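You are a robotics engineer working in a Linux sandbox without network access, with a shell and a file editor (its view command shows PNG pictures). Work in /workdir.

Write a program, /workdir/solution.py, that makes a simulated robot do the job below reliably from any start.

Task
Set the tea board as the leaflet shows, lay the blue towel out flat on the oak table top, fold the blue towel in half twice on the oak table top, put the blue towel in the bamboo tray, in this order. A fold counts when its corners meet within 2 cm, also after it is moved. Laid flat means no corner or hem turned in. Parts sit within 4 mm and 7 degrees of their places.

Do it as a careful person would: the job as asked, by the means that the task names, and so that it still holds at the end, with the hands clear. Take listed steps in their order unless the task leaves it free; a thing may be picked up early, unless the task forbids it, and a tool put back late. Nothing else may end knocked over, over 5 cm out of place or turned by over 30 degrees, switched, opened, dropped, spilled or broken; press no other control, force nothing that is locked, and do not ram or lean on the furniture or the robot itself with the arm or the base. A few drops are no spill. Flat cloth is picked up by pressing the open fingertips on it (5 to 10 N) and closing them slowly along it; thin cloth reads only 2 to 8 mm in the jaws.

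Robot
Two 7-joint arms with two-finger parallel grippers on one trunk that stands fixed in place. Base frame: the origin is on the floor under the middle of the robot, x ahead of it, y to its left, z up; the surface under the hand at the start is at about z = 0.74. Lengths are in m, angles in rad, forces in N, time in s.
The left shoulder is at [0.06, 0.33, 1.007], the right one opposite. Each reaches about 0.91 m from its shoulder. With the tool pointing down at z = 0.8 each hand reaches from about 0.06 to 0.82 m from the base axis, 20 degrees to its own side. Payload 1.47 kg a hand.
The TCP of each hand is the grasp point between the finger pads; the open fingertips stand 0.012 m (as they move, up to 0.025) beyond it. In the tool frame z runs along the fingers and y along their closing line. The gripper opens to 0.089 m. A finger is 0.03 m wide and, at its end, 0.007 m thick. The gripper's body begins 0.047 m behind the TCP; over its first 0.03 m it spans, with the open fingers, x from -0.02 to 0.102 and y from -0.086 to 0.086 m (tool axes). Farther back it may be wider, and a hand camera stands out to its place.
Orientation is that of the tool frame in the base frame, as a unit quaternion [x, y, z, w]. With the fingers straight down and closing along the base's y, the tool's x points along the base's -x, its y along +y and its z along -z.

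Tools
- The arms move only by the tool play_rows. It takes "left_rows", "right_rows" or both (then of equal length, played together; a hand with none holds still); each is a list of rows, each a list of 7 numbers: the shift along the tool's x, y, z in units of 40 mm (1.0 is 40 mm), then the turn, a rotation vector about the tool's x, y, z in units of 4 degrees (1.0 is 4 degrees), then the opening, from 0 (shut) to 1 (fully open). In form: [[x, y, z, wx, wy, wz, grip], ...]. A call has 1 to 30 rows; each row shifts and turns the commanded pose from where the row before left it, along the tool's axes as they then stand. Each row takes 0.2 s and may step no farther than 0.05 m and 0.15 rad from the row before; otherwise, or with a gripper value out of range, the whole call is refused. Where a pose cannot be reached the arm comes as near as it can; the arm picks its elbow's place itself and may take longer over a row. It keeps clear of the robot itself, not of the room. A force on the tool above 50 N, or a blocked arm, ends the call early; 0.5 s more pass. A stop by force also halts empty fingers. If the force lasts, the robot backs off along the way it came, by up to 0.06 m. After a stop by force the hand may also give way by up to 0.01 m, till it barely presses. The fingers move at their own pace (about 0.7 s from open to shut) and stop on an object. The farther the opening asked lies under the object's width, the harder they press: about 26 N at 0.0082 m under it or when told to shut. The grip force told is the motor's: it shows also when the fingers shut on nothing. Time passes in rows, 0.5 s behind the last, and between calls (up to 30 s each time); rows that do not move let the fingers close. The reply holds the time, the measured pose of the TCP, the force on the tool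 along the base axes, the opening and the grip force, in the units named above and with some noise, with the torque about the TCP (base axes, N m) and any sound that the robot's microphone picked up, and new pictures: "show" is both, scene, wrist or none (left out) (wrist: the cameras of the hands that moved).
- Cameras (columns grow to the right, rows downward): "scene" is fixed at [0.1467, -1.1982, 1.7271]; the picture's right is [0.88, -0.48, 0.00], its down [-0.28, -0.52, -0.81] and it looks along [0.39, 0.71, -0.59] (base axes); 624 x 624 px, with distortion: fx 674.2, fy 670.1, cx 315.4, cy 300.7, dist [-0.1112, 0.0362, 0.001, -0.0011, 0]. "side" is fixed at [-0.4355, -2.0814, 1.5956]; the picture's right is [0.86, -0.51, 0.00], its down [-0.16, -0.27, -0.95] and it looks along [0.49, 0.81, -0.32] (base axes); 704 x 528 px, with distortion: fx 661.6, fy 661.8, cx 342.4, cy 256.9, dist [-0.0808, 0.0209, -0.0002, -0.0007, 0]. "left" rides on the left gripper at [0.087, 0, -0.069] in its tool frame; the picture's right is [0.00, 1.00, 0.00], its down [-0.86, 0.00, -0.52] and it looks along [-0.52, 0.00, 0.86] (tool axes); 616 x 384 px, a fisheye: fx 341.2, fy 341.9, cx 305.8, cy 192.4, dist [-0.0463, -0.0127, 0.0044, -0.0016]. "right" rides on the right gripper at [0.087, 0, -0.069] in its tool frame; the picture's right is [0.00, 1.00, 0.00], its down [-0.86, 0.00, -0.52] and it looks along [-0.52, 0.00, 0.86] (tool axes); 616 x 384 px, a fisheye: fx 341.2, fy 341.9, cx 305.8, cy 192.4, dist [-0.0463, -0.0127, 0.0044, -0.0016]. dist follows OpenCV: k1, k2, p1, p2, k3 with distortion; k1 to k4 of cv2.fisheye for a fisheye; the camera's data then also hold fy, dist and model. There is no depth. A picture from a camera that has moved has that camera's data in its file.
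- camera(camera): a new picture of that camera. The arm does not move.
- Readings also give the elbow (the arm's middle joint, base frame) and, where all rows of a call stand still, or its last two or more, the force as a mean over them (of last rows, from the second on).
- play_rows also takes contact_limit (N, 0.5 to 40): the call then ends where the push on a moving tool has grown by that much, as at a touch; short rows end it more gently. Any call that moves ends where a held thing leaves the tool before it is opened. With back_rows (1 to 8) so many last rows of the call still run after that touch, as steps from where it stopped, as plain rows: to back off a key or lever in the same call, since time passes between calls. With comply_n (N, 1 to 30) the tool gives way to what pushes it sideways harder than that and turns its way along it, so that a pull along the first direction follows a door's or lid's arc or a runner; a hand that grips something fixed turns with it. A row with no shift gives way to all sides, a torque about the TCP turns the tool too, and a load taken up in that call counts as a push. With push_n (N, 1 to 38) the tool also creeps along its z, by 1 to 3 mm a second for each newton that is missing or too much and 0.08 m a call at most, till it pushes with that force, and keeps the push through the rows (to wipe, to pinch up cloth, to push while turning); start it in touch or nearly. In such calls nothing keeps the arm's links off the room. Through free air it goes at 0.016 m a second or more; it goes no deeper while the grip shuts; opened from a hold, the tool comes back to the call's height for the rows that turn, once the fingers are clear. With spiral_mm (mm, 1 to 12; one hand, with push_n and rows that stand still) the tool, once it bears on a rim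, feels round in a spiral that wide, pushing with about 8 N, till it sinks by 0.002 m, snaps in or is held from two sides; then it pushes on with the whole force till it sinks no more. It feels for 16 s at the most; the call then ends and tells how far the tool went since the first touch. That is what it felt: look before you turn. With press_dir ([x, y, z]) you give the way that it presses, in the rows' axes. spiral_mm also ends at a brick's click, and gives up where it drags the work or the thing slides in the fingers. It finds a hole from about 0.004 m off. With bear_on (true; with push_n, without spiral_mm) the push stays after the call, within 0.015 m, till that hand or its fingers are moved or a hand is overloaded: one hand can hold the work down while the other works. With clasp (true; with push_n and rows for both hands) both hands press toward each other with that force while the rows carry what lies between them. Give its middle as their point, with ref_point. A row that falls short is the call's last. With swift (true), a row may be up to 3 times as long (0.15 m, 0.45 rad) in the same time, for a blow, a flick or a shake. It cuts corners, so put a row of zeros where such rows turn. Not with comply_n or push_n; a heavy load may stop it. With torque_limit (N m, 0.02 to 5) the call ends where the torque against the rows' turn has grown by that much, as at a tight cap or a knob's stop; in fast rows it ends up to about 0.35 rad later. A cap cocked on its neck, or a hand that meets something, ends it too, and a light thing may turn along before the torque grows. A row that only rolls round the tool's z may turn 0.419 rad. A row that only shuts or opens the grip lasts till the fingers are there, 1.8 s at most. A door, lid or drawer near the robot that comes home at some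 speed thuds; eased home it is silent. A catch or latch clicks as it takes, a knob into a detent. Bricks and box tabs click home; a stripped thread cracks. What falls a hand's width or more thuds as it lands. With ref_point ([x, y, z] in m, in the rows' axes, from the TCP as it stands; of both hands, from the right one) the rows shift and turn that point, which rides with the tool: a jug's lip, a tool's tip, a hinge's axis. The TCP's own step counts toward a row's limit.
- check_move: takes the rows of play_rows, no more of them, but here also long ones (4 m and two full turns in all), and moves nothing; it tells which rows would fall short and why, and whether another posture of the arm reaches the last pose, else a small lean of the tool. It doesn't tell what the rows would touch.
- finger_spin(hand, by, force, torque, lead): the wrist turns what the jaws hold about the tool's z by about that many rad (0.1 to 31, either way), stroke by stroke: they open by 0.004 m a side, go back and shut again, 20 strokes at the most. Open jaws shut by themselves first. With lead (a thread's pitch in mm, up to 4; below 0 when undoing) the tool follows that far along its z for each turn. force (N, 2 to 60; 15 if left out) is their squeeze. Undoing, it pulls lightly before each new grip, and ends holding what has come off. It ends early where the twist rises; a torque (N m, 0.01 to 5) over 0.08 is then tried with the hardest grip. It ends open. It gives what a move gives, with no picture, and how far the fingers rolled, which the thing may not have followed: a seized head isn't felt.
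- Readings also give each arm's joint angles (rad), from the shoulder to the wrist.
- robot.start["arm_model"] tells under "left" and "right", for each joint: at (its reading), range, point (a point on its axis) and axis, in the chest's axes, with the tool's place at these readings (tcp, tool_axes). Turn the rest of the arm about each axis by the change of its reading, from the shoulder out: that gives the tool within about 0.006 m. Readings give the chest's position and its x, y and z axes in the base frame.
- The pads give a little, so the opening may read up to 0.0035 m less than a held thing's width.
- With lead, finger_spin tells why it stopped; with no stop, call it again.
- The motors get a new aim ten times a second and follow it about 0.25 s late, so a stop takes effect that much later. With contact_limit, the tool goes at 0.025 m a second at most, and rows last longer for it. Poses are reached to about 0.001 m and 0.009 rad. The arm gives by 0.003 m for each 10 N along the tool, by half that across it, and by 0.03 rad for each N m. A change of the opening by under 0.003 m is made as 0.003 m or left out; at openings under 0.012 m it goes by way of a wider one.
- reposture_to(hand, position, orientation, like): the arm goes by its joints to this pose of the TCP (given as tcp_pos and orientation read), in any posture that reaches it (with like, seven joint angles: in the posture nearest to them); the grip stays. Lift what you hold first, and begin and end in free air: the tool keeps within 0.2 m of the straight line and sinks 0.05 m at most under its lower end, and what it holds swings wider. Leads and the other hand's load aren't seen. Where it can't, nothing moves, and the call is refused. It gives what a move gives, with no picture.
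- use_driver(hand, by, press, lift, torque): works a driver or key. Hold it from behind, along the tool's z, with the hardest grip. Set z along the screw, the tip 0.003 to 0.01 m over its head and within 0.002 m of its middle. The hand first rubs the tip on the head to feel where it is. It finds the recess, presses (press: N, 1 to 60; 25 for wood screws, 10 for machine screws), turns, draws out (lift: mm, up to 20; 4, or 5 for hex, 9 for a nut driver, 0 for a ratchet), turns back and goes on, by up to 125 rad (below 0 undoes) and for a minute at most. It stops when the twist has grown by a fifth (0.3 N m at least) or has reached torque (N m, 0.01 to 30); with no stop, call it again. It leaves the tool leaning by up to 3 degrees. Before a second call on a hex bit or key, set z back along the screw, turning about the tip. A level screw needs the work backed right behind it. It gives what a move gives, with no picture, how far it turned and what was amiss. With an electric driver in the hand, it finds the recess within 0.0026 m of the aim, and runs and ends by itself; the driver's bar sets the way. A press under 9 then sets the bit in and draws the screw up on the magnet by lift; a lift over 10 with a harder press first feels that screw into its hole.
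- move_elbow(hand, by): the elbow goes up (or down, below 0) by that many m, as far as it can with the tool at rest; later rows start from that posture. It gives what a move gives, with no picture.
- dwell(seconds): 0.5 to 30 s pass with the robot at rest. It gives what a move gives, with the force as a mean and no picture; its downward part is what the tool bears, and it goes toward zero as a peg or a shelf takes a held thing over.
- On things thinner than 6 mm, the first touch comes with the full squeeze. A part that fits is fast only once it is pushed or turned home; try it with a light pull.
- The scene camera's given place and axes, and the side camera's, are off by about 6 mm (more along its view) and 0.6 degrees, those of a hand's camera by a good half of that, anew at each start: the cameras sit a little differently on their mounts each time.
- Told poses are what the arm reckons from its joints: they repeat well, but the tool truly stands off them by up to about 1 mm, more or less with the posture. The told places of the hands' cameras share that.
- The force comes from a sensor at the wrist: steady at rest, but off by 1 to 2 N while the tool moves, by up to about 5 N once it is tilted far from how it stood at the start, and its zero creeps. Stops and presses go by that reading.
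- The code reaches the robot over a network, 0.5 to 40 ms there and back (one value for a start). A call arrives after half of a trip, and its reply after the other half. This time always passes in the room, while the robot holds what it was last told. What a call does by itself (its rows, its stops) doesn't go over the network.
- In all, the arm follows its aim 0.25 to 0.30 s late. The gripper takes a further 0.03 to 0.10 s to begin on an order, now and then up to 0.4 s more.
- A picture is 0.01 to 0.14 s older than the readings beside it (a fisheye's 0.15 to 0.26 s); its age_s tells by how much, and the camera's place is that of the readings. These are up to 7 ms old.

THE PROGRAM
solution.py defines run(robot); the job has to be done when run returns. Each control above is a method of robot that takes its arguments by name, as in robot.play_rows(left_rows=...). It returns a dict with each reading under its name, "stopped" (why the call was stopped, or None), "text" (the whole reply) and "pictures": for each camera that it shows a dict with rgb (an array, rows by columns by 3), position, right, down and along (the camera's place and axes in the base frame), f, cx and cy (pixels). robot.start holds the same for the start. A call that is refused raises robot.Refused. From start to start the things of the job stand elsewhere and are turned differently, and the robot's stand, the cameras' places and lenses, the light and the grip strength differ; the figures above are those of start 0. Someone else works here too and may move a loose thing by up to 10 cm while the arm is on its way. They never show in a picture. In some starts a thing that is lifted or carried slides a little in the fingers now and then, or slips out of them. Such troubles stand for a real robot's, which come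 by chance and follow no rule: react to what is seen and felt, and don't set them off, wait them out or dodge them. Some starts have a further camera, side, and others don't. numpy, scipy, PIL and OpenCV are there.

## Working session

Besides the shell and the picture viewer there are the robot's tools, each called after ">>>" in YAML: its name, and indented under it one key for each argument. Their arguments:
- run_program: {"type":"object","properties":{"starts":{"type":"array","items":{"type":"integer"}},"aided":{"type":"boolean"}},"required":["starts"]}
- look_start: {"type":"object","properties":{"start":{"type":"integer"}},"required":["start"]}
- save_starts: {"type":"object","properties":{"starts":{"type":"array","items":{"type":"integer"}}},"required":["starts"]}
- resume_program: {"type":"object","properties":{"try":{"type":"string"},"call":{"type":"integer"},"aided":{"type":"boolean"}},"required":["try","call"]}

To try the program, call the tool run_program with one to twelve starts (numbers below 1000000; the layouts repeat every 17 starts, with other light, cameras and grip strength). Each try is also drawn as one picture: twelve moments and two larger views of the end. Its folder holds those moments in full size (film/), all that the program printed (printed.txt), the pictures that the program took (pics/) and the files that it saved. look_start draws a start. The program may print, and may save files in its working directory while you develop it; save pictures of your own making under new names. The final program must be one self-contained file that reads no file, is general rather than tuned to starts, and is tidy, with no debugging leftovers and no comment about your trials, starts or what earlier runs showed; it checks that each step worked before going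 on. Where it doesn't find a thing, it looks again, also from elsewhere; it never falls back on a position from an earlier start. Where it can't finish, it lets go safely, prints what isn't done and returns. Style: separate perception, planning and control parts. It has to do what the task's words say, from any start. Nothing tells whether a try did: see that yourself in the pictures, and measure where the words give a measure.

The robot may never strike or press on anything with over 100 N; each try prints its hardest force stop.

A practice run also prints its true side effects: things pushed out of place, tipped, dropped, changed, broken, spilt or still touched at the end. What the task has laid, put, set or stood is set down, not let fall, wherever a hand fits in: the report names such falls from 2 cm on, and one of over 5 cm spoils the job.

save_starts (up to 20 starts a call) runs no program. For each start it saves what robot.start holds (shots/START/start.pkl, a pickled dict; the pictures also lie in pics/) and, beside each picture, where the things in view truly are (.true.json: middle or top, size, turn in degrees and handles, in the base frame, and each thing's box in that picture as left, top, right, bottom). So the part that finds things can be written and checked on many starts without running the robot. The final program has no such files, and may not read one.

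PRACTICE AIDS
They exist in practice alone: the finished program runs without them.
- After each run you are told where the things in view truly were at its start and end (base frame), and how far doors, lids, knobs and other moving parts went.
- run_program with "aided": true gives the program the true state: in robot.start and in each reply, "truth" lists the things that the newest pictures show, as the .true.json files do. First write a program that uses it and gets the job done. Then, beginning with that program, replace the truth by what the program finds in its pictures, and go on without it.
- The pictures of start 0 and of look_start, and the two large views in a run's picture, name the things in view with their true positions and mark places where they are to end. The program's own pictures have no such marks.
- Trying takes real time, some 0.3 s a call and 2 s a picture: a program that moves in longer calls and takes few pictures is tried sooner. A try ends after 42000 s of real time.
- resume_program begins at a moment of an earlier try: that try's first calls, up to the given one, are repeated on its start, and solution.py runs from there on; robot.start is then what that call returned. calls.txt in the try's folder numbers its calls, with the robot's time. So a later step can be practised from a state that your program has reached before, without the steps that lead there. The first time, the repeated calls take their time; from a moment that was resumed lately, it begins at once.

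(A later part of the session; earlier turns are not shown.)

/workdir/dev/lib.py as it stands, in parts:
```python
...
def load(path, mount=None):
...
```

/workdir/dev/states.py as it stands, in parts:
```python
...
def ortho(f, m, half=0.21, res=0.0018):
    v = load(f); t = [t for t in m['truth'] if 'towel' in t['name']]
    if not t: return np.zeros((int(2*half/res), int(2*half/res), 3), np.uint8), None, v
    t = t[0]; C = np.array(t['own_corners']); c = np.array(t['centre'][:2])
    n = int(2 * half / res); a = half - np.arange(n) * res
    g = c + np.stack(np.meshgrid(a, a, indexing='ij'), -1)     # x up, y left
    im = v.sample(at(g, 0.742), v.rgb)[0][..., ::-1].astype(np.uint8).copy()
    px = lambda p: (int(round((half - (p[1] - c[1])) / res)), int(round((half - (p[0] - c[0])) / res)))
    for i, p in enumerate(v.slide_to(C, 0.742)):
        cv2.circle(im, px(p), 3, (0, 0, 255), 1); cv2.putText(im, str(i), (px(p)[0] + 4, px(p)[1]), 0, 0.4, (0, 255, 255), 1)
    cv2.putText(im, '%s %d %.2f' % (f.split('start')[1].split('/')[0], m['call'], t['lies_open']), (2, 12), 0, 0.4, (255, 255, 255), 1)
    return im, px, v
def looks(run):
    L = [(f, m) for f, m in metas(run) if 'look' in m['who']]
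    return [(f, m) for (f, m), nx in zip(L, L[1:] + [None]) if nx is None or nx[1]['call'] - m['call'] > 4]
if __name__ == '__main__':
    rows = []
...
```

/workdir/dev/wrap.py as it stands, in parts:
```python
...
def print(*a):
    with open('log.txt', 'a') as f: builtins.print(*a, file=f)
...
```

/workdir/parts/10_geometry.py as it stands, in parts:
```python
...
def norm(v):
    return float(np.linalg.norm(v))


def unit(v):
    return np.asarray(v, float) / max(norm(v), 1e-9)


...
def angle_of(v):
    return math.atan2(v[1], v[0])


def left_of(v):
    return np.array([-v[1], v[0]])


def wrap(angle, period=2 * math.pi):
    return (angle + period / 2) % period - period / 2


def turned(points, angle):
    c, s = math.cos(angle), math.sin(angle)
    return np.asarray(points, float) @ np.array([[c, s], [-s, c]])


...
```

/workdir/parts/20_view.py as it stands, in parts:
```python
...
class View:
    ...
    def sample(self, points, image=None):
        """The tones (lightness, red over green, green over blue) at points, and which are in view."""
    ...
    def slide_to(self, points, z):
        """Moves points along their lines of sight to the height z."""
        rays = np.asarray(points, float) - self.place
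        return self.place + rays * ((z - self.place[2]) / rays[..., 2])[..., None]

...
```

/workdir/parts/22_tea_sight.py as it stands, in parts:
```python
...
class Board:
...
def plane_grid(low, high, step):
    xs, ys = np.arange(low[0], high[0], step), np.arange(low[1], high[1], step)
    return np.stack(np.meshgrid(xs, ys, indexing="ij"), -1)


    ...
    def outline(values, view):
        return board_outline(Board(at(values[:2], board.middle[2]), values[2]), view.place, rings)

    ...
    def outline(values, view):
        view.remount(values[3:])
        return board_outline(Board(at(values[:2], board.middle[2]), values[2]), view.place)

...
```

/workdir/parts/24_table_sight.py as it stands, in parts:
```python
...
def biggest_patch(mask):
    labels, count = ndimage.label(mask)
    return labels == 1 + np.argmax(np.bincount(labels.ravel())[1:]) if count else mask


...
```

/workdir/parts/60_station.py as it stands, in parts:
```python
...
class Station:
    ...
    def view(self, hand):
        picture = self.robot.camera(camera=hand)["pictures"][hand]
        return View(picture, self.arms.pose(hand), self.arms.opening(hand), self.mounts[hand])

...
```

View /tmp/a.png

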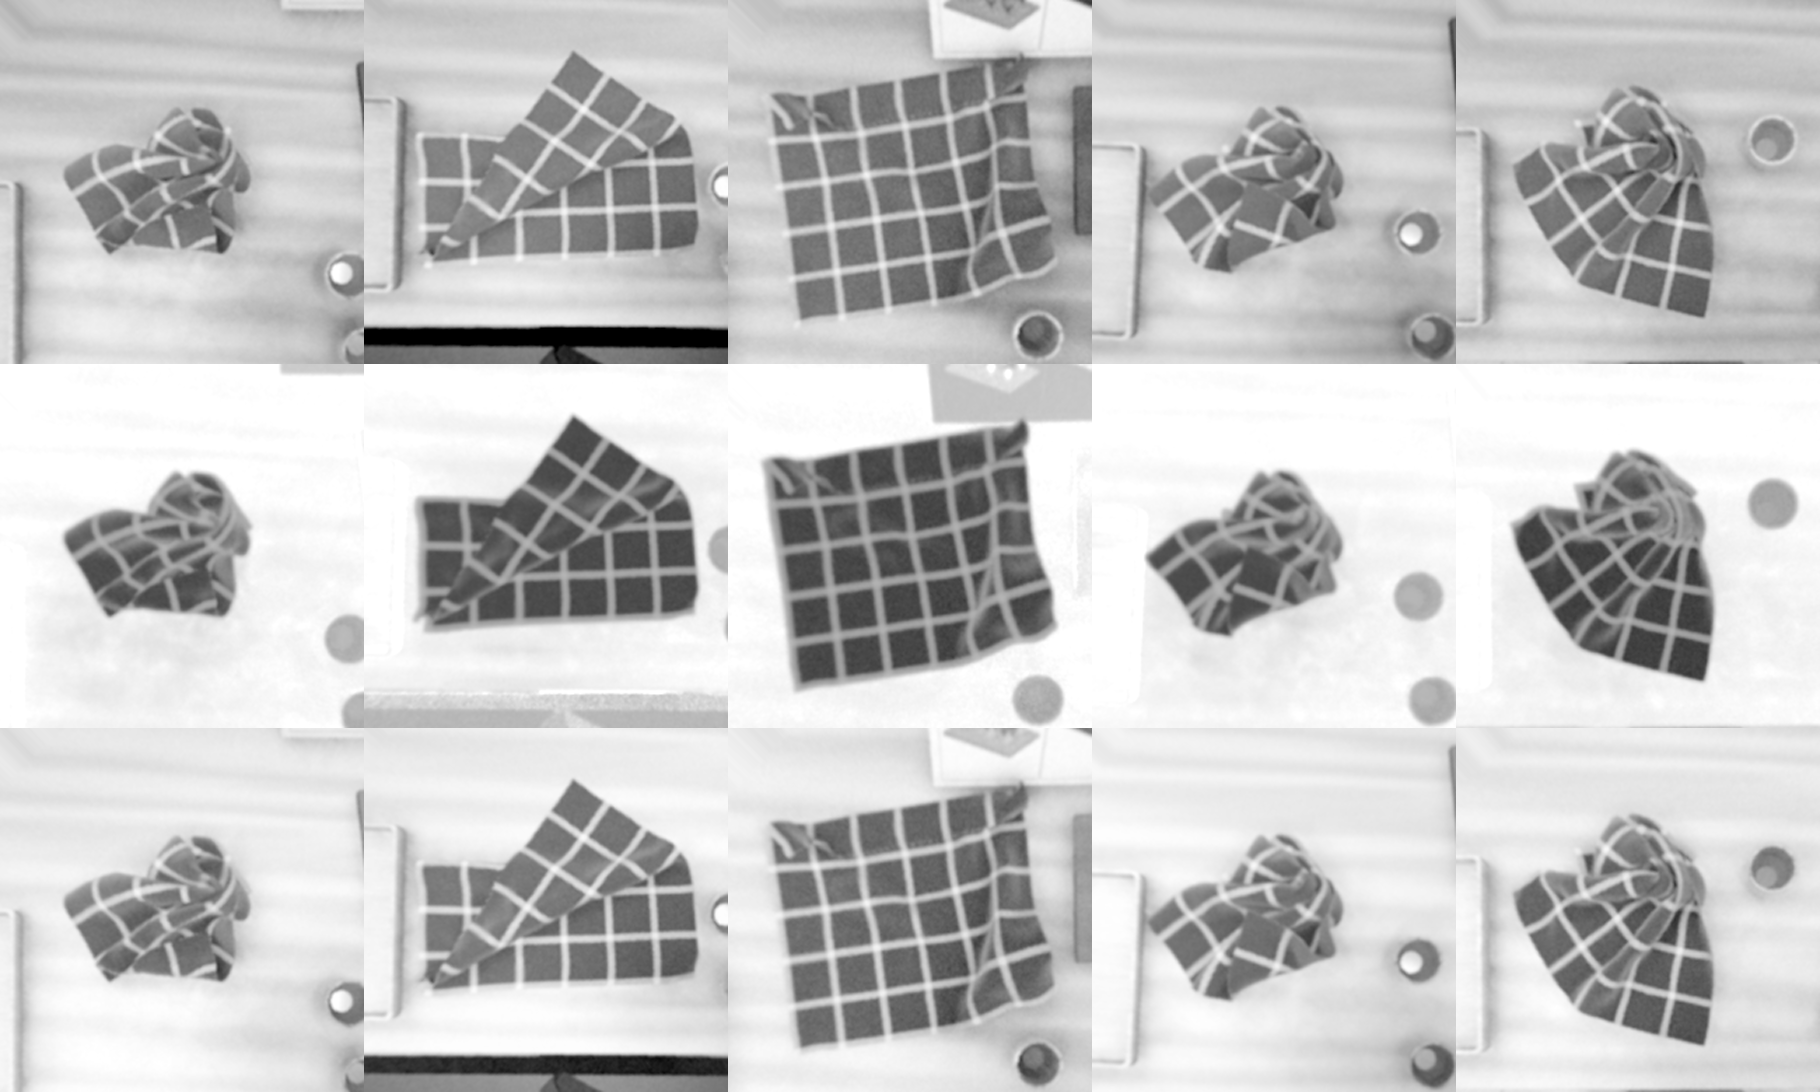

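```bash
cd /workdir; cat > parts/26_cloth_sight.py <<'E'


# ---------------------------------------------------------------- perception: the towel

SIDE = 0.292


@dataclass
class Corner:
    """Where two straight stretches of the outline meet; sides are their ways from there."""
    index: int
    point: np.ndarray
    sides: tuple
    missing: float          # how far the cloth stays short of the point
    hem: float              # how much both stretches look like hems, from 0 to 1


class Cloth:
    """The towel as one picture shows it, mapped onto the plane of the table."""

    STEP = 0.0015
    PACE = 0.002            # between the points of the outline

    def __init__(self, view, z, near):
        self.low = np.asarray(near[:2]) - 0.36
        self.grid = plane_grid(self.low, self.low + 0.72, self.STEP)
        self.tones, self.seen = view.sample(at(self.grid, z + 0.002))
        blue = ndimage.binary_opening(self.seen & (self.tones[..., 2] < -0.6), np.ones((2, 2)))
        pale = self.seen & (self.tones[..., 2] < -0.25) & (ndimage.distance_transform_edt(~blue) * self.STEP < 0.012)
        self.mask = ndimage.binary_fill_holes(biggest_patch(ndimage.binary_opening(pale, np.ones((3, 3)))))
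        self.area = self.mask.sum() * self.STEP ** 2
        self.found = self.area > 0.003
        self.whole = self.found and bool(self.seen[ndimage.binary_dilation(self.mask, np.ones((5, 5)))].all())
        self.middle = self.grid[self.mask].mean(0) if self.found else np.asarray(near[:2])
        if self.found:
            self.outline = self._outline()
            self.along = self._chords(-7, 7)
            self.inward = turned(self.along, math.pi / 2)
            self.hem, self.level = self._look_inward()
            self.corners = self._corners()

    def at(self, image, points):
        cells = (np.asarray(points) - self.low) / self.STEP
        return ndimage.map_coordinates(image, np.moveaxis(cells, -1, 0), order=1, mode="nearest")

    def stretch(self, first, last):
        """The indices of the outline from first to last, counterclockwise."""
        return np.arange(first, first + (last - first) % len(self.outline) + 1) % len(self.outline)

    def bends(self, reach):
        """How far the outline turns to the left at each point, judged over reach points to either side."""
        before, after = self._chords(-reach, 0), self._chords(0, reach)
        return wrap(np.arctan2(after[:, 1], after[:, 0]) - np.arctan2(before[:, 1], before[:, 0]))

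    def _chords(self, first, last):
        chords = np.roll(self.outline, -last, 0) - np.roll(self.outline, -first, 0)
        return chords / np.maximum(np.linalg.norm(chords, axis=1, keepdims=True), 1e-9)

    def _outline(self):
        """Evenly spaced points round the cloth, counterclockwise."""
        line = max(cv2.findContours(self.mask.astype(np.uint8), cv2.RETR_EXTERNAL, cv2.CHAIN_APPROX_NONE)[0], key=len)
        line = ndimage.gaussian_filter1d(self.low + line[:, 0, ::-1] * self.STEP, 1.0, axis=0, mode="wrap")
        line = np.vstack([line, line[:1]])
        run = np.append(0, np.cumsum(np.linalg.norm(np.diff(line, axis=0), axis=1)))
        marks = np.arange(0, run[-1], self.PACE)
        return np.stack([np.interp(marks, run, line[:, k]) for k in (0, 1)], -1)

    def _look_inward(self):
        """How much each point of the outline looks like a hem, and how level the cloth lies there.

        The stripes meet a hem squarely and keep a check's width from it; at a fold they don't.
        Level cloth is of a deeper blue than sloping cloth.
        """
        inside = ndimage.distance_transform_edt(self.mask) * self.STEP > 0.0105
        red = self.tones[..., 0] + self.tones[..., 1]
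        slopes = [ndimage.gaussian_filter(red, 1.0, order=order) * inside for order in ((1, 0), (0, 1))]
        points = self.outline[:, None] + np.linspace(0.011, 0.034, 9)[:, None] * self.inward[:, None]
        across = sum(self.at(slope, points) * self.inward[:, k:k + 1] for k, slope in enumerate(slopes))
        crossings = ndimage.uniform_filter1d((across ** 2).mean(1), 21, mode="wrap")
        depth = ndimage.minimum_filter(ndimage.uniform_filter(self.tones[..., 1] + self.tones[..., 2], 3), 5)
        deepest = np.percentile(depth[self.mask], 10)
        level = np.clip(1 - (self.at(depth, points) - deepest) / 0.35, 0, 1).mean(1)
        return 1 / (1 + (crossings / 0.0012) ** 2), ndimage.uniform_filter1d(level, 15, mode="wrap")

    def _corners(self):
        bends, count, corners = self.bends(16), len(self.outline), []
        for i in np.flatnonzero((bends == ndimage.maximum_filter1d(bends, 25, mode="wrap")) & (bends > 0.95)):
            arms = [(i + sign * np.arange(6, 23)) % count for sign in (1, -1)]
            middles = [self.outline[arm].mean(0) for arm in arms]
            sides = [unit(self.outline[arm[-5:]].mean(0) - self.outline[arm[:5]].mean(0)) for arm in arms]
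            angle = math.atan2(sides[1] @ left_of(sides[0]), sides[0] @ sides[1])
            if 0.4 < angle < 2.2:
                point = middles[0] + sides[0] * np.linalg.solve(np.transpose([sides[0], -sides[1]]), middles[1] - middles[0])[0]
                square = math.exp(-((angle - math.pi / 2) / 0.55) ** 4)
                corners.append(Corner(int(i), point, tuple(sides), np.linalg.norm(self.outline - point, axis=1).min(),
                                      square * math.sqrt(self.hem[arms[0]].mean() * self.hem[arms[1]].mean())))
        return corners
E
cat > dev/hems.py <<'E'
exec(open('/workdir/dev/states.py').read().split("if __name__")[0])
def draw(f, m, half=0.21, res=0.0014):
    im, px, v = ortho(f, m, half, res)
    if px is None: return im, None, None
    t = [t for t in m['truth'] if 'towel' in t['name']][0]
    c = Cloth(v, m['z'], t['centre'])
    if not c.found: return im, None, None
    for p, n, h, l in list(zip(c.outline, c.inward, c.hem, c.level))[::2]:
        cv2.circle(im, px(p - 0.004 * n), 2, (0, int(255 * h), int(255 * (1 - h))), -1)
        cv2.circle(im, px(p - 0.010 * n), 1, (int(255 * l),) * 3, -1)
    for k in c.corners:
        cv2.circle(im, px(k.point), 6, (255, 0, 255), 1); cv2.putText(im, '%d/%d' % (100 * k.hem, 1000 * k.missing), (px(k.point)[0] - 18, px(k.point)[1] + 18), 0, 0.4, (255, 255, 255) if k.hem > .5 else (0, 0, 0), 1)
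    return im, px, c
def sheet(ims, cols=6):
    ims = ims + [ims[0] * 0] * (-len(ims) % cols)
    cv2.imwrite('/tmp/a.png', np.vstack([np.hstack(ims[i:i + cols]) for i in range(0, len(ims), cols)]))
if __name__ == '__main__':
    L = [x for r in sorted(glob.glob(f'/workdir/runs/{sys.argv[1]}*')) for x in looks(r.split('/')[-1])]
    print(len(L)); a, b, st = map(int, sys.argv[2:5])
    sheet([draw(f, m)[0] for f, m in L[a:b:st]])
E
python3 dev/hems.py 012 0 90 3
```

```text
83
```

View /tmp/a.png

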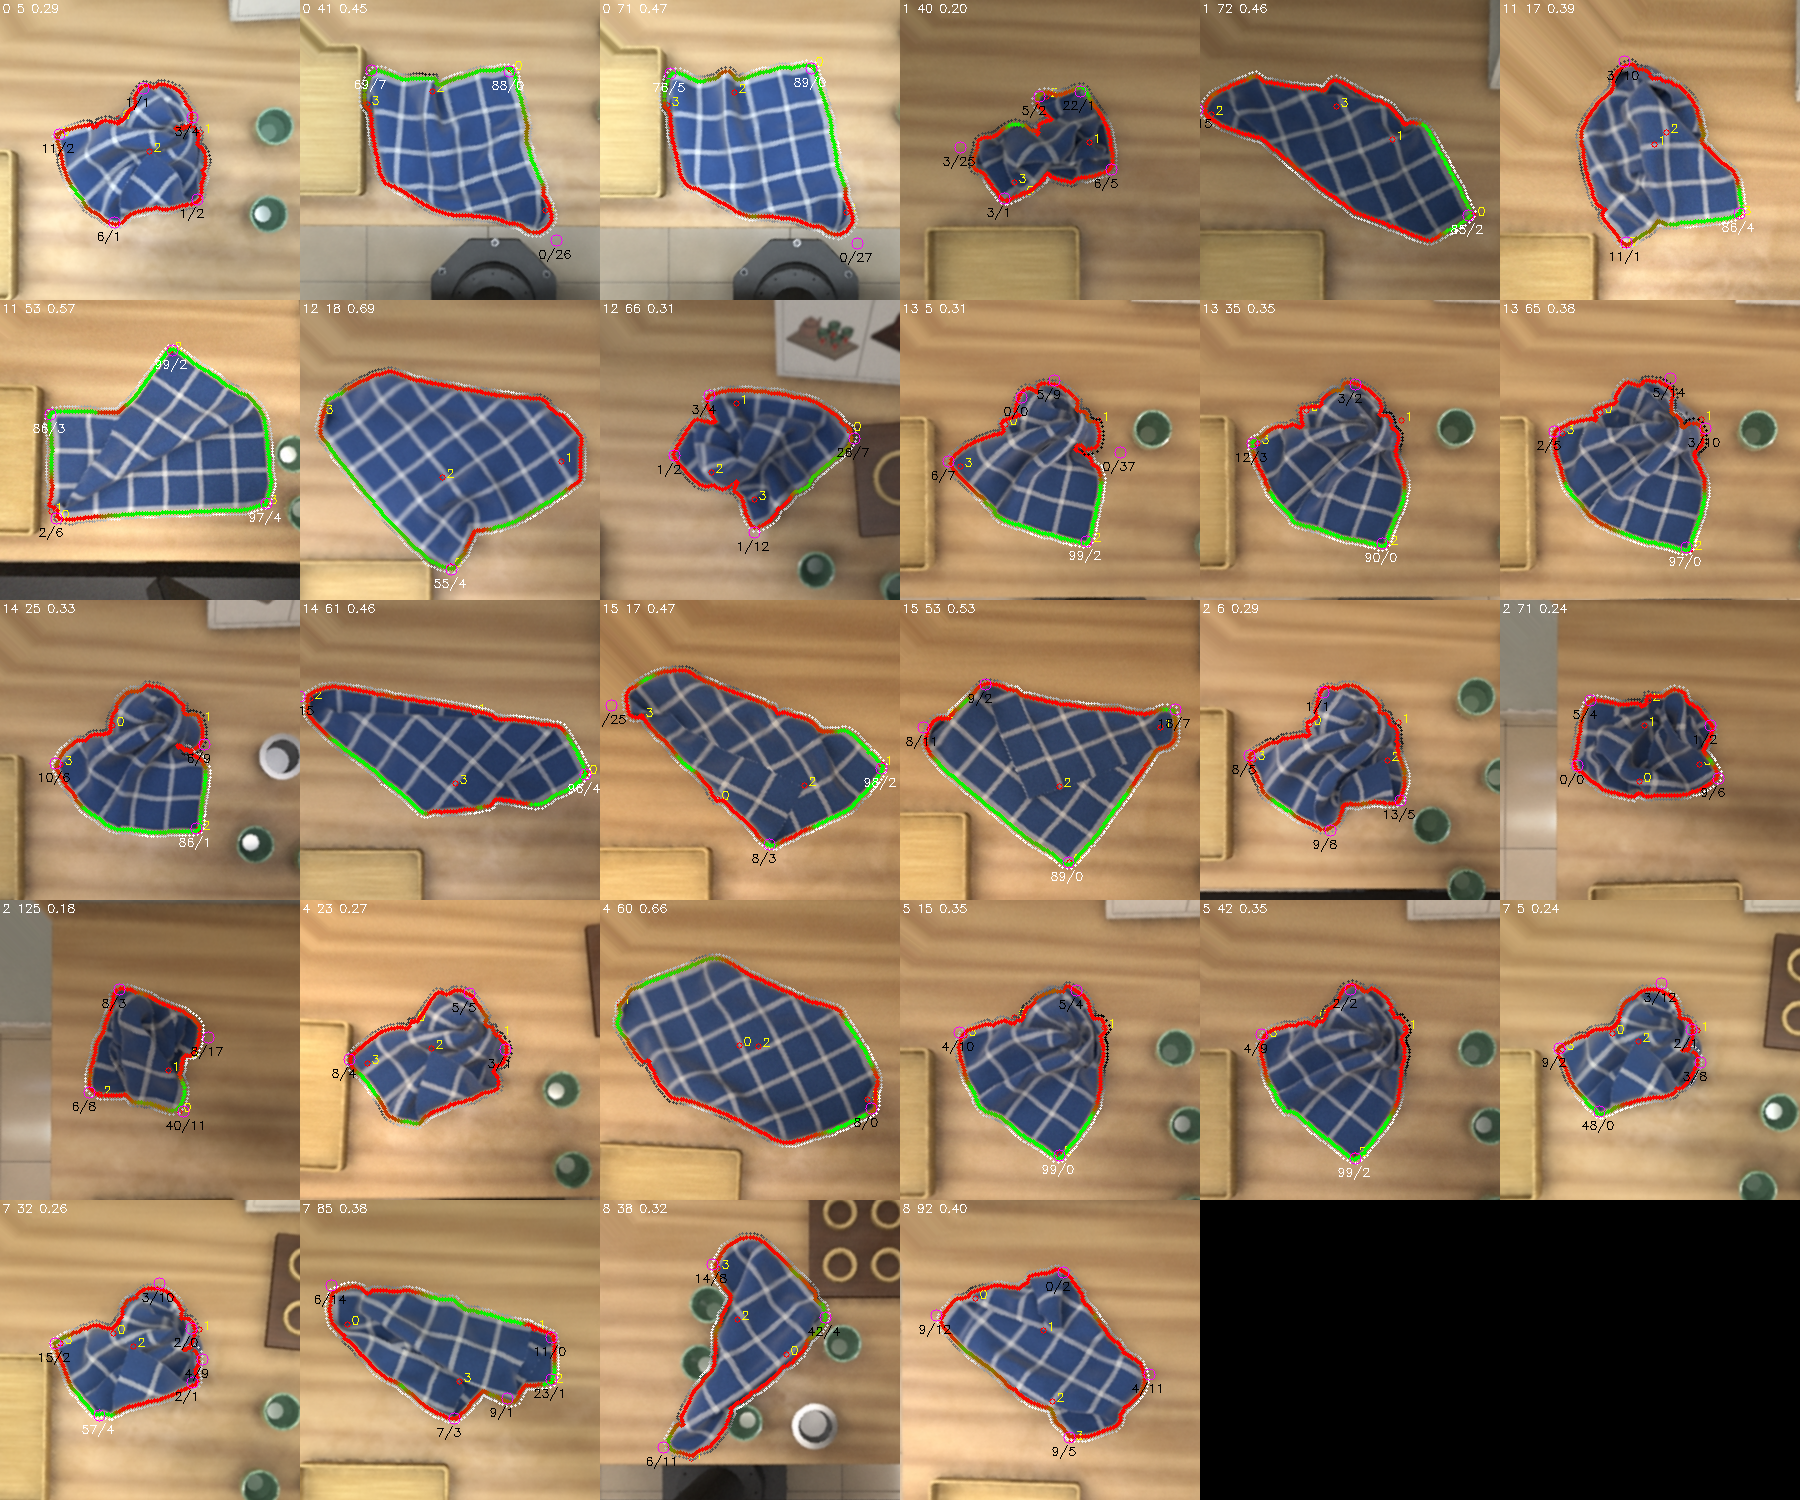

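```bash
cd /workdir; cat > dev/cfeat.py <<'E'
exec(open('/workdir/dev/states.py').read().split("if __name__")[0])
def feats(c, k):
    red = c.tones[..., 0] + c.tones[..., 1]
    inside = ndimage.distance_transform_edt(c.mask) * c.STEP > 0.008
    gx, gy = [ndimage.gaussian_filter(red, 1.0, order=o) * inside for o in ((1, 0), (0, 1))]
    a, b = k.sides; ang = math.acos(a @ b)
    f = {'sq': abs(ang - math.pi / 2), 'miss': k.missing * 100}
    def patch(u0, u1, v0, v1):
        u, v = np.meshgrid(np.arange(u0, u1, .002), np.arange(v0, v1, .002), indexing='ij'); return k.point + u[..., None] * a + v[..., None] * b
    P = patch(.008, .06, .008, .06); g = c.at(gx, P) + 1j * c.at(gy, P); w = abs(g) ** 2
    bis = angle_of(a + b)
    f['al4'] = -(w * np.cos(4 * (np.angle(g) - bis))).sum() / (w.sum() + 1e-3)
    P = patch(.009, .03, .009, .03); f['blank'] = math.log(np.hypot(c.at(gx, P), c.at(gy, P)).mean() + .005)
    r = c.at(red, patch(0, .07, 0, .07)); base = np.percentile(r[4:20, 4:20], 30)
    pa, pb = r[:, 5:17].mean(1) - base, r[5:17].mean(0) - base
    f['stripe'] = min(pa[21:28].max() - pa[6:17].max(), pb[21:28].max() - pb[6:17].max())
    f['stripe2'] = max(pa[21:28].max() - pa[6:17].max(), pb[21:28].max() - pb[6:17].max())
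    n = len(c.outline); arms = [(k.index + s * np.arange(6, 23)) % n for s in (1, -1)]
    h = [c.hem[x].mean() for x in arms]; f['hmin'], f['hmax'] = min(h), max(h)
    f['level'] = np.mean([c.level[x].mean() for x in arms])
    f['crook'] = 1000 * max(np.std((c.outline[x] - k.point) @ left_of(s)) for x, s in zip(arms, k.sides))
    d = np.linalg.norm(c.outline - c.middle, axis=1); f['out'] = norm(k.point - c.middle) / d.max()
    return f
X, Y, I = [], [], []
for r in sorted(glob.glob('/workdir/runs/01[2-9]*')):
    prev = None
    for f, m in looks(r.split('/')[-1]):
        t = [t for t in m['truth'] if 'towel' in t['name']]
        if not t: continue
        v = load(f); c = Cloth(v, m['z'], t[0]['centre']); C = np.array(t[0]['own_corners'])
        if not c.found: continue
        for k in c.corners:
            d = np.linalg.norm(v.slide_to(C, .742)[:, :2] - k.point, axis=1).min()
            if 0.02 < d < 0.035: continue
            X.append(feats(c, k)); Y.append(d <= 0.02); I.append((f, k.point))
pickle.dump((X, Y, I), open('/tmp/cf.pkl', 'wb'))
E
python3 dev/cfeat.py; cat > /tmp/fit.py <<'E'
import pickle,numpy as np
from scipy import optimize
X,Y,I=pickle.load(open('/tmp/cf.pkl','rb')); Y=np.array(Y); print(len(Y),Y.sum())
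K=list(X[0])
def fit(keys):
    A=np.array([[x[k] for k in keys]+[1] for x in X]); sd=A.std(0); 
    f=lambda w: np.logaddexp(0,-(2*Y-1)*(A@w)).mean()+0.002*((w*sd)**2).sum()
    r=optimize.minimize(f,np.zeros(A.shape[1])); return r.fun,r.x,((A@r.x>0)==Y).mean()
S=[]
for _ in range(7):
    k=min((k for k in K if k not in S),key=lambda k:fit(S+[k])[0]); S.append(k); l,w,a=fit(S); print(S,round(l,3),w.round(2),round(a,3))
E
python3 /tmp/fit.py
```

```text
387 216
['stripe2'] 0.464 [ 4.13 -1.78] 0.788
['stripe2', 'miss'] 0.438 [ 3.94 -1.34 -0.97] 0.775
['stripe2', 'miss', 'blank'] 0.407 [ 2.45 -1.5  -1.35 -4.1 ] 0.811
['stripe2', 'miss', 'blank', 'out'] 0.391 [ 2.52 -1.98 -1.27  4.75 -8.03] 0.824
['stripe2', 'miss', 'blank', 'out', 'sq'] 0.382 [ 2.33 -1.9  -1.26  3.9  -2.14 -6.68] 0.848
['stripe2', 'miss', 'blank', 'out', 'sq', 'level'] 0.377 [ 2.91 -1.89 -1.32  3.8  -2.1  -1.61 -6.02] 0.842
['stripe2', 'miss', 'blank', 'out', 'sq', 'level', 'stripe'] 0.375 [ 2.58 -1.87 -1.12  3.8  -2.05 -1.67  0.62 -5.35] 0.84
```

```bash
cd /workdir; cat parts/70_tea.py
```

```text
# ---------------------------------------------------------------- the job: the tea set

class TeaSet:
    """As the leaflet shows: the teapot in the big ring, with its spout to the left when seen
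    from it toward the cups; then the infuser in it, the lid on that, and a cup in each small ring."""

    HAND = "right"
    LOOKOUTS = ((0.41, 0.02), (0.41, -0.36), (0.3, -0.2), (0.33, 0.1), (0.48, -0.52), (0.55, -0.15))
    FOOT_OVER_BOARD = {POT: 0.0, INFUSER: 0.028, LID: 0.059, CUP: 0.0}
    SEATED = 0.0025         # a part that stops higher than this over its seat has landed on an edge
    TRIES = 6

    def __init__(self, station):
        self.station, self.arms = station, station.arms
        self.board = None
        self.loose, self.placed = [], []
        self.towel = np.zeros((0, 3))

    def run(self):
        for hand in SHOULDER:
            self.arms.reposture(hand, self.station.home(hand))
        self.survey(self.calibrate())
        for kind in (POT, INFUSER, LID):
            self.set_part(kind, POT_SEAT)
        for seat in sorted(CUP_SEATS, key=lambda seat: -self.board.point(seat)[0]):
            self.set_part(CUP, seat)

    # -- finding things

    def lookout(self, index):
        place = at(self.LOOKOUTS[index], self.station.z)
        pose = looking_at(place, 0.43, allowed_yaw(self.HAND, place, 0.0), 0.42)
        return self.station.look_from(self.HAND, pose, MAX_OPENING)

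    def find_board(self):
        views = []
        for index in range(len(self.LOOKOUTS)):
            views.append(self.lookout(index))
            found = [find_board(view, self.station.z, MAP_LOW, MAP_HIGH) for view in views[-2:] if index > 0]
            if any(found):
                self.board = max(filter(None, found), key=lambda board: board.quality)
                return views
        raise Unfinished("the tea board was not found")

    def calibrate(self):
        """Looks at the board from all round, to learn how the camera sits on the hand.
        Returns the views from the lookouts."""
        for _ in range(3):
            far = self.find_board()
            middle = self.board.point((0, 0))
            stands = ((allowed_yaw(self.HAND, middle, 0.0), 0.27, 0.0), (-1.57, 0.24, 0.3), (-3.14, 0.3, 0.6), (-4.6, 0.24, 0.1))
            near = [self.station.look_from(self.HAND, looking_at(middle, distance, yaw, tilt), ceiling=0.12)
                    for yaw, distance, tilt in stands]
            mount, board = calibrate(near + far[-2:], self.board)
            if all(fit_board([view], board).quality > 0.55 for view in near):
                self.station.mounts[self.HAND], self.board = mount, board
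                for view in far:
                    view.remount(mount)
                return far
        raise Unfinished("the tea board could not be measured")

    def survey(self, views=()):
        """Finds the loose parts afresh, from more places as long as some are missing."""
        views, self.loose = list(views), []
        for index in range(len(self.LOOKOUTS)):
            if index >= len(views):
                views.append(self.lookout(index))
                self.follow_board(views[index])
            self.station.table.add(views[index], self.station.z)
            self.station.table.add_under(board_points(self.board))
            self.note_parts(views[index])
            if index > 0 and not any(self.missing(kind) for kind in self.FOOT_OVER_BOARD):
                break
        self.towel = towel_points(views, self.station.z)
        self.station.table.add_under(np.vstack([self.towel] + [body_points(thing) for thing in self.loose]))
        for pot in (thing for thing in self.loose if thing.kind is POT):
            pot.spout, _ = find_spout(views, pot.foot)

    def missing(self, kind, among=None):
        among = self.loose + self.placed if among is None else among
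        return (4 if kind is CUP else 1) - sum(thing.kind is kind for thing in among)

    def note_parts(self, view):
        """Adds what the view shows to the loose parts; of two at one place, the clearer is kept."""
        surface = ndimage.binary_dilation(self.station.table.surface(), np.ones((9, 9)))
        things = list(self.loose)
        for kind in (kind for kind in self.FOOT_OVER_BOARD if self.missing(kind, self.placed)):
            for thing in find_parts(view, kind, self.station.z, MAP_LOW, MAP_HIGH, 6):
                if self.over_board(thing.foot):
                    top = view.slide_to(thing.foot + kind.height * UP, self.station.z + BOARD_TOP + kind.height)
                    thing = fit_part(view, kind, top - kind.height * UP)
                if surface[map_cells(thing.foot)]:
                    thing.quality += 0.3 * (kind is POT) - 0.3 * norm(thing.foot[:2] - view.place[:2])
                    things.append(thing)
        self.loose = []
        for thing in sorted(things, key=lambda thing: -thing.quality):
            apart = all(norm((thing.foot - other.foot)[:2]) > 0.6 * (thing.kind.radius + other.kind.radius)
                        for other in self.loose + self.placed)
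            if apart and self.missing(thing.kind):
                self.loose.append(thing)

    def over_board(self, place):
        return bool(np.all(abs(turned(place[:2] - self.board.middle[:2], -self.board.yaw)) < BOARD_SIZE / 2))

    def free_rings(self, but=None):
        """The rings that nothing hides, leaving out the one at the place but."""
        hidden = [thing.foot for thing in self.placed] + ([] if but is None else [but])
        return [ring for ring in RINGS if all(norm((self.board.point(ring[0]) - h)[:2]) > 0.02 for h in hidden)]

    def follow_board(self, view, but=None):
        """Measures the board anew, and tells if it has been moved; what stands on it has gone along."""
        rings = self.free_rings(but)
        here = fit_board([view], self.board, rings)
        found = here if here.quality > 0.45 else find_board(view, self.station.z, MAP_LOW, MAP_HIGH, rings)
        if found is None or (found is not here and found.quality < here.quality + 0.2):
            return False
        found.yaw = self.board.yaw + wrap(found.yaw - self.board.yaw, math.pi)
        shift = max(norm(found.point(seat) - self.board.point(seat)) for seat, _, _ in RINGS)
        print("   board", round(shift * 1000, 1), round(found.quality, 2))
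        if norm(view.place - found.middle) > 0.3 and shift < 0.012:
            return False
        for thing in self.placed:
            local = turned(thing.foot[:2] - self.board.middle[:2], -self.board.yaw)
            thing.foot = at(found.point(local), thing.foot[2])
            thing.spout += found.yaw - self.board.yaw
        self.board = found
        return shift > 0.005

    def clutter(self, but=None):
        things = [body_points(thing) for thing in self.loose + self.placed if thing is not but]
        return np.vstack(things + [board_points(self.board), self.towel, self.station.table.backdrop(self.station.z)])

    def seat_of(self, kind, local):
        if kind in (INFUSER, LID):
            return at(self.placed[-1].foot, self.board.point(local)[2] + self.FOOT_OVER_BOARD[kind])
        return self.board.point(local)

    def hover(self, thing, yaw):
        back = 0.04 * heading(yaw) if thing.kind is POT else np.zeros(2)
        pose = Pose(thing.foot + at(-back, thing.kind.height + 0.06), yaw)
        return self.station.look_from(self.HAND, pose, approach_opening(thing.kind), ceiling=0.15)

    def refind(self, thing, view, least=0.45):
        """Measures a part anew, if it is still near where it was."""
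        found = fit_part(view, thing.kind, thing.foot)
        if found.quality < least:
            near = find_parts(view, thing.kind, thing.foot[2], thing.foot[:2] - 0.12, thing.foot[:2] + 0.12)
            others = [other for other in self.loose + self.placed if other is not thing and other.kind is thing.kind]
            near = [t for t in near if all(norm((t.foot - other.foot)[:2]) > 0.025 for other in others)]
            found = min(near, key=lambda t: norm(t.foot - thing.foot), default=None)
        thing.quality = found.quality if found else 0.0
        if found:
            thing.foot = found.foot
        return found is not None

    def measure_pot(self, pot):
        """Tells the spout from the handle, from the side."""
        for _ in range(3):
            low, high = yaw_range(self.HAND, pot.foot)
            yaws = [yaw for yaw in wrap(pot.spout) + math.pi * np.arange(-2.5, 2) if low <= yaw <= high]
            yaw = min(yaws, key=lambda yaw: abs(yaw - self.arms.pose(self.HAND).yaw))
            view = self.station.look_from(self.HAND, looking_at(pot.foot + 0.04 * UP, 0.22, yaw, -0.15), ceiling=0.15)
            if not self.refind(pot, view):
                return False
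            pot.spout, margin = find_spout([view], pot.foot)
            if margin > 0.08 and abs(wrap(pot.spout - yaw - math.pi / 2, math.pi)) < 0.7:
                return True
        return False

    # -- moving them

    def set_part(self, kind, local):
        for _ in range(self.TRIES):
            things = [thing for thing in self.loose if thing.kind is kind]
            if things:
                thing = min(things, key=lambda thing: norm(thing.foot - self.board.point(local)))
                if self.take_and_set(thing, local):
                    self.loose.remove(thing)
                    self.placed.append(thing)
                    return
                if thing.quality > 0:
                    continue
            self.survey()
        raise Unfinished(f"the {kind.name} is not in its place")

    def take_and_set(self, thing, local):
        """One try. If it fails, thing.quality tells whether the thing's place is still known."""
        kind = thing.kind
        if kind is POT and not self.measure_pot(thing):
            return False
        take, put = plan_grip(self.HAND, thing, self.seat_of(kind, local), self.board.yaw + math.pi / 2,
                              self.clutter(but=thing), self.arms.pose(self.HAND).yaw)
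        before = thing.foot
        if not self.refind(thing, self.hover(thing, take)) or norm(thing.foot - before) > 0.012:
            return False
        if not self.grip(thing, take):
            return False
        origin, gap = thing.foot, self.deliver(thing, local, put)
        if gap is None and self.holds(kind) and self.carry(thing, origin, take):
            self.lower(holding(kind, origin, take))
        self.let_go(kind)
        thing.quality = 0.0
        return gap is not None and self.is_seated(thing, local, sure=gap < self.SEATED)

    def grip(self, thing, yaw):
        kind = thing.kind
        pose = holding(kind, thing.foot, yaw)
        over = pose.shifted(UP * (kind.height - kind.grip_height + 0.004))
        if self.arms.go(self.HAND, over.at_height(self.arms.pose(self.HAND).p[2]), over, rest=1, speed=0.15):
            self.arms.go(self.HAND, pose, speed=0.025, contact_limit=7)
        if norm(self.arms.pose(self.HAND).p - pose.p) < 0.004:
            self.arms.jaws({self.HAND: max(0.0, kind.grip_width - 0.012)})
            if self.holds(kind):
                return True
        self.let_go(kind)
        return False

    def holds(self, kind):
        return abs(self.arms.opening(self.HAND) - kind.grip_width + 0.001) < 0.005

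    def deliver(self, thing, local, yaw):
        """Carries a held part to its seat, also if that has moved, and lowers it there.
        Returns how far above the seat it stopped, or None."""
        kind, start = thing.kind, self.arms.pose(self.HAND)
        spout_offset, in_hand = thing.spout - start.yaw, start.p[2] - thing.foot[2]
        for _ in range(3):
            if kind is POT:
                yaw += wrap(self.board.yaw + math.pi / 2 - spout_offset - yaw)
            if not self.carry(thing, self.seat_of(kind, local), yaw):
                return None
            view = self.station.view(self.HAND)
            foot = self.arms.pose(self.HAND).p - in_hand * UP
            if self.follow_board(view, but=foot):
                continue
            seen = fit_part(view, kind, foot, (0.0005, 0.0005, 0.01), (0.01, 0.004, 0.002))
            slid = foot[2] - seen.foot[2] if seen.quality > 0.6 else 0.0
            print("   in hand", np.round((seen.foot - foot) * 1000, 1), round(seen.quality, 2))
            thing.foot, thing.spout = self.seat_of(kind, local), yaw + spout_offset
            fingers_on_pot = 0.008 if kind is INFUSER else 0.0
            gap = self.feel_into_seat(Pose(thing.foot + (in_hand + max(slid * (slid > 0.006), fingers_on_pot)) * UP, yaw))
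            return gap if self.holds(kind) else None
        return None

    def carry(self, thing, seat, yaw):
        """Brings a held part to just over a seat; False if it did not get there."""
        kind, start = thing.kind, self.arms.pose(self.HAND)
        clutter, in_hand = self.clutter(but=thing), holding(kind, np.zeros(3), yaw).p
        radius = 0.08 if kind is POT else max(kind.radius, kind.grip_width / 2 + 0.013) + 0.007
        end = seat + {INFUSER: 0.044, LID: 0.016}.get(kind, 0.014) * UP
        way = plan_carry(start.p - in_hand, end, radius, clutter, self.station.table.surface())
        lengths = np.cumsum([1e-6] + [norm((b - a)[:2]) + 1e-6 for a, b in zip(way, way[1:])])
        poses = [holding(kind, foot, start.yaw + share * (yaw - start.yaw))
                 for foot, share in zip(way, (lengths - lengths[0]) / (lengths[-1] - lengths[0]))]
        poses = keep_clear(poses, kind.grip_width, clutter) + [holding(kind, end, yaw)]
        arrived = self.arms.go(self.HAND, *poses, speed=0.16, rest=2)
        thing.foot = self.arms.pose(self.HAND).p - in_hand
        return arrived and self.holds(kind)

    def lower(self, goal, over=0.01):
        """Lowers the hand until its load touches; returns how far above the goal that was."""
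        here = self.arms.pose(self.HAND)
        over = goal.at_height(max(here.p[2] - 0.002, goal.p[2] + over))
        self.arms.go(self.HAND, here.at_height(over.p[2]), over, rest=1, speed=0.05)
        self.arms.go(self.HAND, goal.shifted(-0.005 * UP), speed=0.015, contact_limit=3)
        print("   lower: ended", np.round((self.arms.pose(self.HAND).p - goal.p) * 1000, 1))
        return self.arms.pose(self.HAND).p[2] - goal.p[2]

    def feel_into_seat(self, goal):
        """Lowers a part; if it lands on an edge, tries a little to each side."""
        tries = [(self.lower(goal), goal)]
        for side in spokes(4):
            if tries[-1][0] < self.SEATED:
                break
            beside = goal.shifted(at(0.0016 * side, 0.0))
            tries.append((self.lower(beside, tries[-1][0] + 0.002), beside))
        gap, best = min(tries, key=lambda tried: tried[0])
        return gap if best is tries[-1][1] else self.lower(best, tries[-1][0] + 0.002)

    def let_go(self, kind):
        self.arms.jaws({self.HAND: approach_opening(kind)})
        here = self.arms.pose(self.HAND)
        self.arms.go(self.HAND, here.shifted(UP * (kind.height - kind.grip_height + 0.01)), speed=0.1)

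    def is_seated(self, thing, local, sure):
        """Looks at a part that was set down; unless it was felt to sit, the picture has to be clear."""
        view = self.hover(thing, self.arms.pose(self.HAND).yaw)
        self.follow_board(view, but=thing.foot)
        seat = self.seat_of(thing.kind, local)
        if not self.refind(thing, view, 0.25 if sure else 0.45):
            return False
        print("   seated:", thing.kind.name, np.round((thing.foot - seat) * 1000, 1), round(thing.quality, 2))
        miss = norm((thing.foot - seat)[:2])
        return miss < 0.004 if sure else miss < 0.002 and thing.quality > 0.8
```

```bash
cd /workdir; sed -n 1,75p parts/22_tea_sight.py; grep -n '^def \|^class ' parts/22_tea_sight.py; cat dev/exp2.py; ls runs/010_start8/pics/*.png | head -12; grep camera runs/010_start8/trace.txt | head -12
```

```text
# ---------------------------------------------------------------- perception: the tea set

def soft(x, width):
    return np.clip(0.5 + x / (2 * width), 0.0, 1.0)


def is_green(t):
    return soft(-0.2 - t[..., 1] + 0.5 * t[..., 2], 0.06)


def is_clay(t):
    return soft(t[..., 1] - 0.135, 0.04)


def is_grey(t):
    return soft(-0.1 - t[..., 1], 0.03) * soft(-0.17 - t[..., 2], 0.04) * (1 - is_green(t)) * (1 - is_blue(t))


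def is_blue(t):
    return soft(-0.47 - t[..., 2], 0.05)


def is_dark_wood(t):
    return soft(-0.35 - t[..., 0], 0.15) * soft(t[..., 1] - 0.015, 0.025) * soft(-0.02 - t[..., 2], 0.03)


def is_oak(t):
    return soft(0.085 - abs(t[..., 1] - 0.01), 0.02) * soft(t[..., 2] + 0.11, 0.03) * soft(t[..., 0] + 0.9, 0.1)


@dataclass(frozen=True, eq=False)
class Kind:
    """A round part. Rims are (radius, height, change of tone outward); bands are
    (inner radius, outer radius, colour test, weight) at the first rim's height."""
    name: str
    radius: float
    height: float
    rims: tuple
    bands: tuple
    grip_width: float
    grip_height: float      # of the fingertips, over the part's foot


LIGHTER, DARKER = (1.0, 0.0, 0.0), (-1.0, 0.0, 0.0)
POT = Kind("teapot", 0.043, 0.064, ((0.0241, 0.064, LIGHTER),),
           ((0.0, 0.036, is_clay, 1.0), (0.0, 0.02, lambda t: soft(-1.05 - t[..., 0], 0.3), 0.3)), 0.086, 0.012)
INFUSER = Kind("infuser", 0.030, 0.038, ((0.0297, 0.038, (0.0, 1.5, 1.5)), (0.0214, 0.038, LIGHTER)),
               ((0.02, 0.028, is_grey, 1.0), (0.033, 0.037, is_grey, -0.8)), 0.059, 0.029)
LID = Kind("lid", 0.029, 0.032, ((0.0294, 0.0085, (0.3, -2.5, 1.0)),),
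           ((0.0, 0.026, is_clay, 1.0), (0.034, 0.039, is_clay, -0.8)), 0.014, 0.019)
CUP = Kind("cup", 0.024, 0.041, ((0.0207, 0.041, LIGHTER),),
           ((0.0, 0.021, is_green, 1.0), (0.03, 0.034, is_green, -0.5)), 0.048, 0.017)

BOARD_SIZE = np.array([0.259, 0.155])
BOARD_TOP, RING_TOP = 0.012, 0.017
POT_SEAT = np.array([-0.0685, 0.0])
CUP_SEATS = np.array([[0.0225, -0.0364], [0.0225, 0.0364], [0.089, -0.0364], [0.089, 0.0364]])
RINGS = [(POT_SEAT, 0.0317, 0.0376)] + [(seat, 0.0169, 0.023) for seat in CUP_SEATS]


@dataclass(eq=False)
class Thing:
    kind: Kind
    foot: np.ndarray        # the middle of its underside
    quality: float = 0.0
    spout: float = 0.0      # the teapot's only: the way that it points


@dataclass
class Board:
    middle: np.ndarray      # on the table
    yaw: float              # from the teapot's seat toward the cups' seats
    quality: float = 0.0

4:def soft(x, width):
8:def is_green(t):
12:def is_clay(t):
16:def is_grey(t):
20:def is_blue(t):
24:def is_dark_wood(t):
28:def is_oak(t):
33:class Kind:
63:class Thing:
71:class Board:
80:def spokes(count):
85:def plane_grid(low, high, step):
90:def part_outline(kind, foot, count=48):
98:def board_outline(board, eye, rings=RINGS):
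118:def find_edges(view, outline, reach):
141:def fit_outline(views, outline_of, guess, spread, reaches=(0.005, 0.002)):
168:def fit_part(view, kind, foot, spread=(0.01, 0.01, 0.0), reaches=(0.005, 0.002)):
178:def find_parts(view, kind, z, low, high, most=4):
204:def find_spout(views, foot):
224:def fit_board(views, board, rings=RINGS, reaches=(0.004, 0.002)):
232:def find_board(view, z, low, high, rings=RINGS):
252:def calibrate(views, board):
def run(robot):
    spy = Spy(robot); st = Station(spy); spy.station = st
    tea = TeaSet(st)
    try:
        tea.run()
        st.look_from('right', looking_at(tea.board.point((0, 0)), 0.33, -math.pi))
        print('RESULT', tea_errors(spy.truth))
    except Exception as e:
        print(traceback.format_exc()); builtins.print('FAILED', repr(e))
    print('mount', st.mounts['right'] * 1000, st.z, 'real', time.time() - T0)
runs/010_start8/pics/000_left.png
runs/010_start8/pics/000_right.png
runs/010_start8/pics/000_scene.png
runs/010_start8/pics/000_side.png
runs/010_start8/pics/005_right.png
runs/010_start8/pics/007_right.png
runs/010_start8/pics/010_right.png
runs/010_start8/pics/012_right.png
runs/010_start8/pics/015_right.png
runs/010_start8/pics/017_right.png
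runs/010_start8/pics/021_right.png
runs/010_start8/pics/024_right.png
4 camera pics/005_right.png lookout/look_from/view
6 camera pics/007_right.png lookout/look_from/view
8 camera pics/010_right.png calibrate/look_from/view
10 camera pics/012_right.png calibrate/look_from/view
12 camera pics/015_right.png calibrate/look_from/view
14 camera pics/017_right.png calibrate/look_from/view
17 camera pics/021_right.png lookout/look_from/view
19 camera pics/024_right.png measure_pot/look_from/view
22 camera pics/028_right.png hover/look_from/view
27 camera pics/035_right.png take_and_set/deliver/view
33 camera pics/042_right.png hover/look_from/view
36 camera pics/046_right.png hover/look_from/view
```

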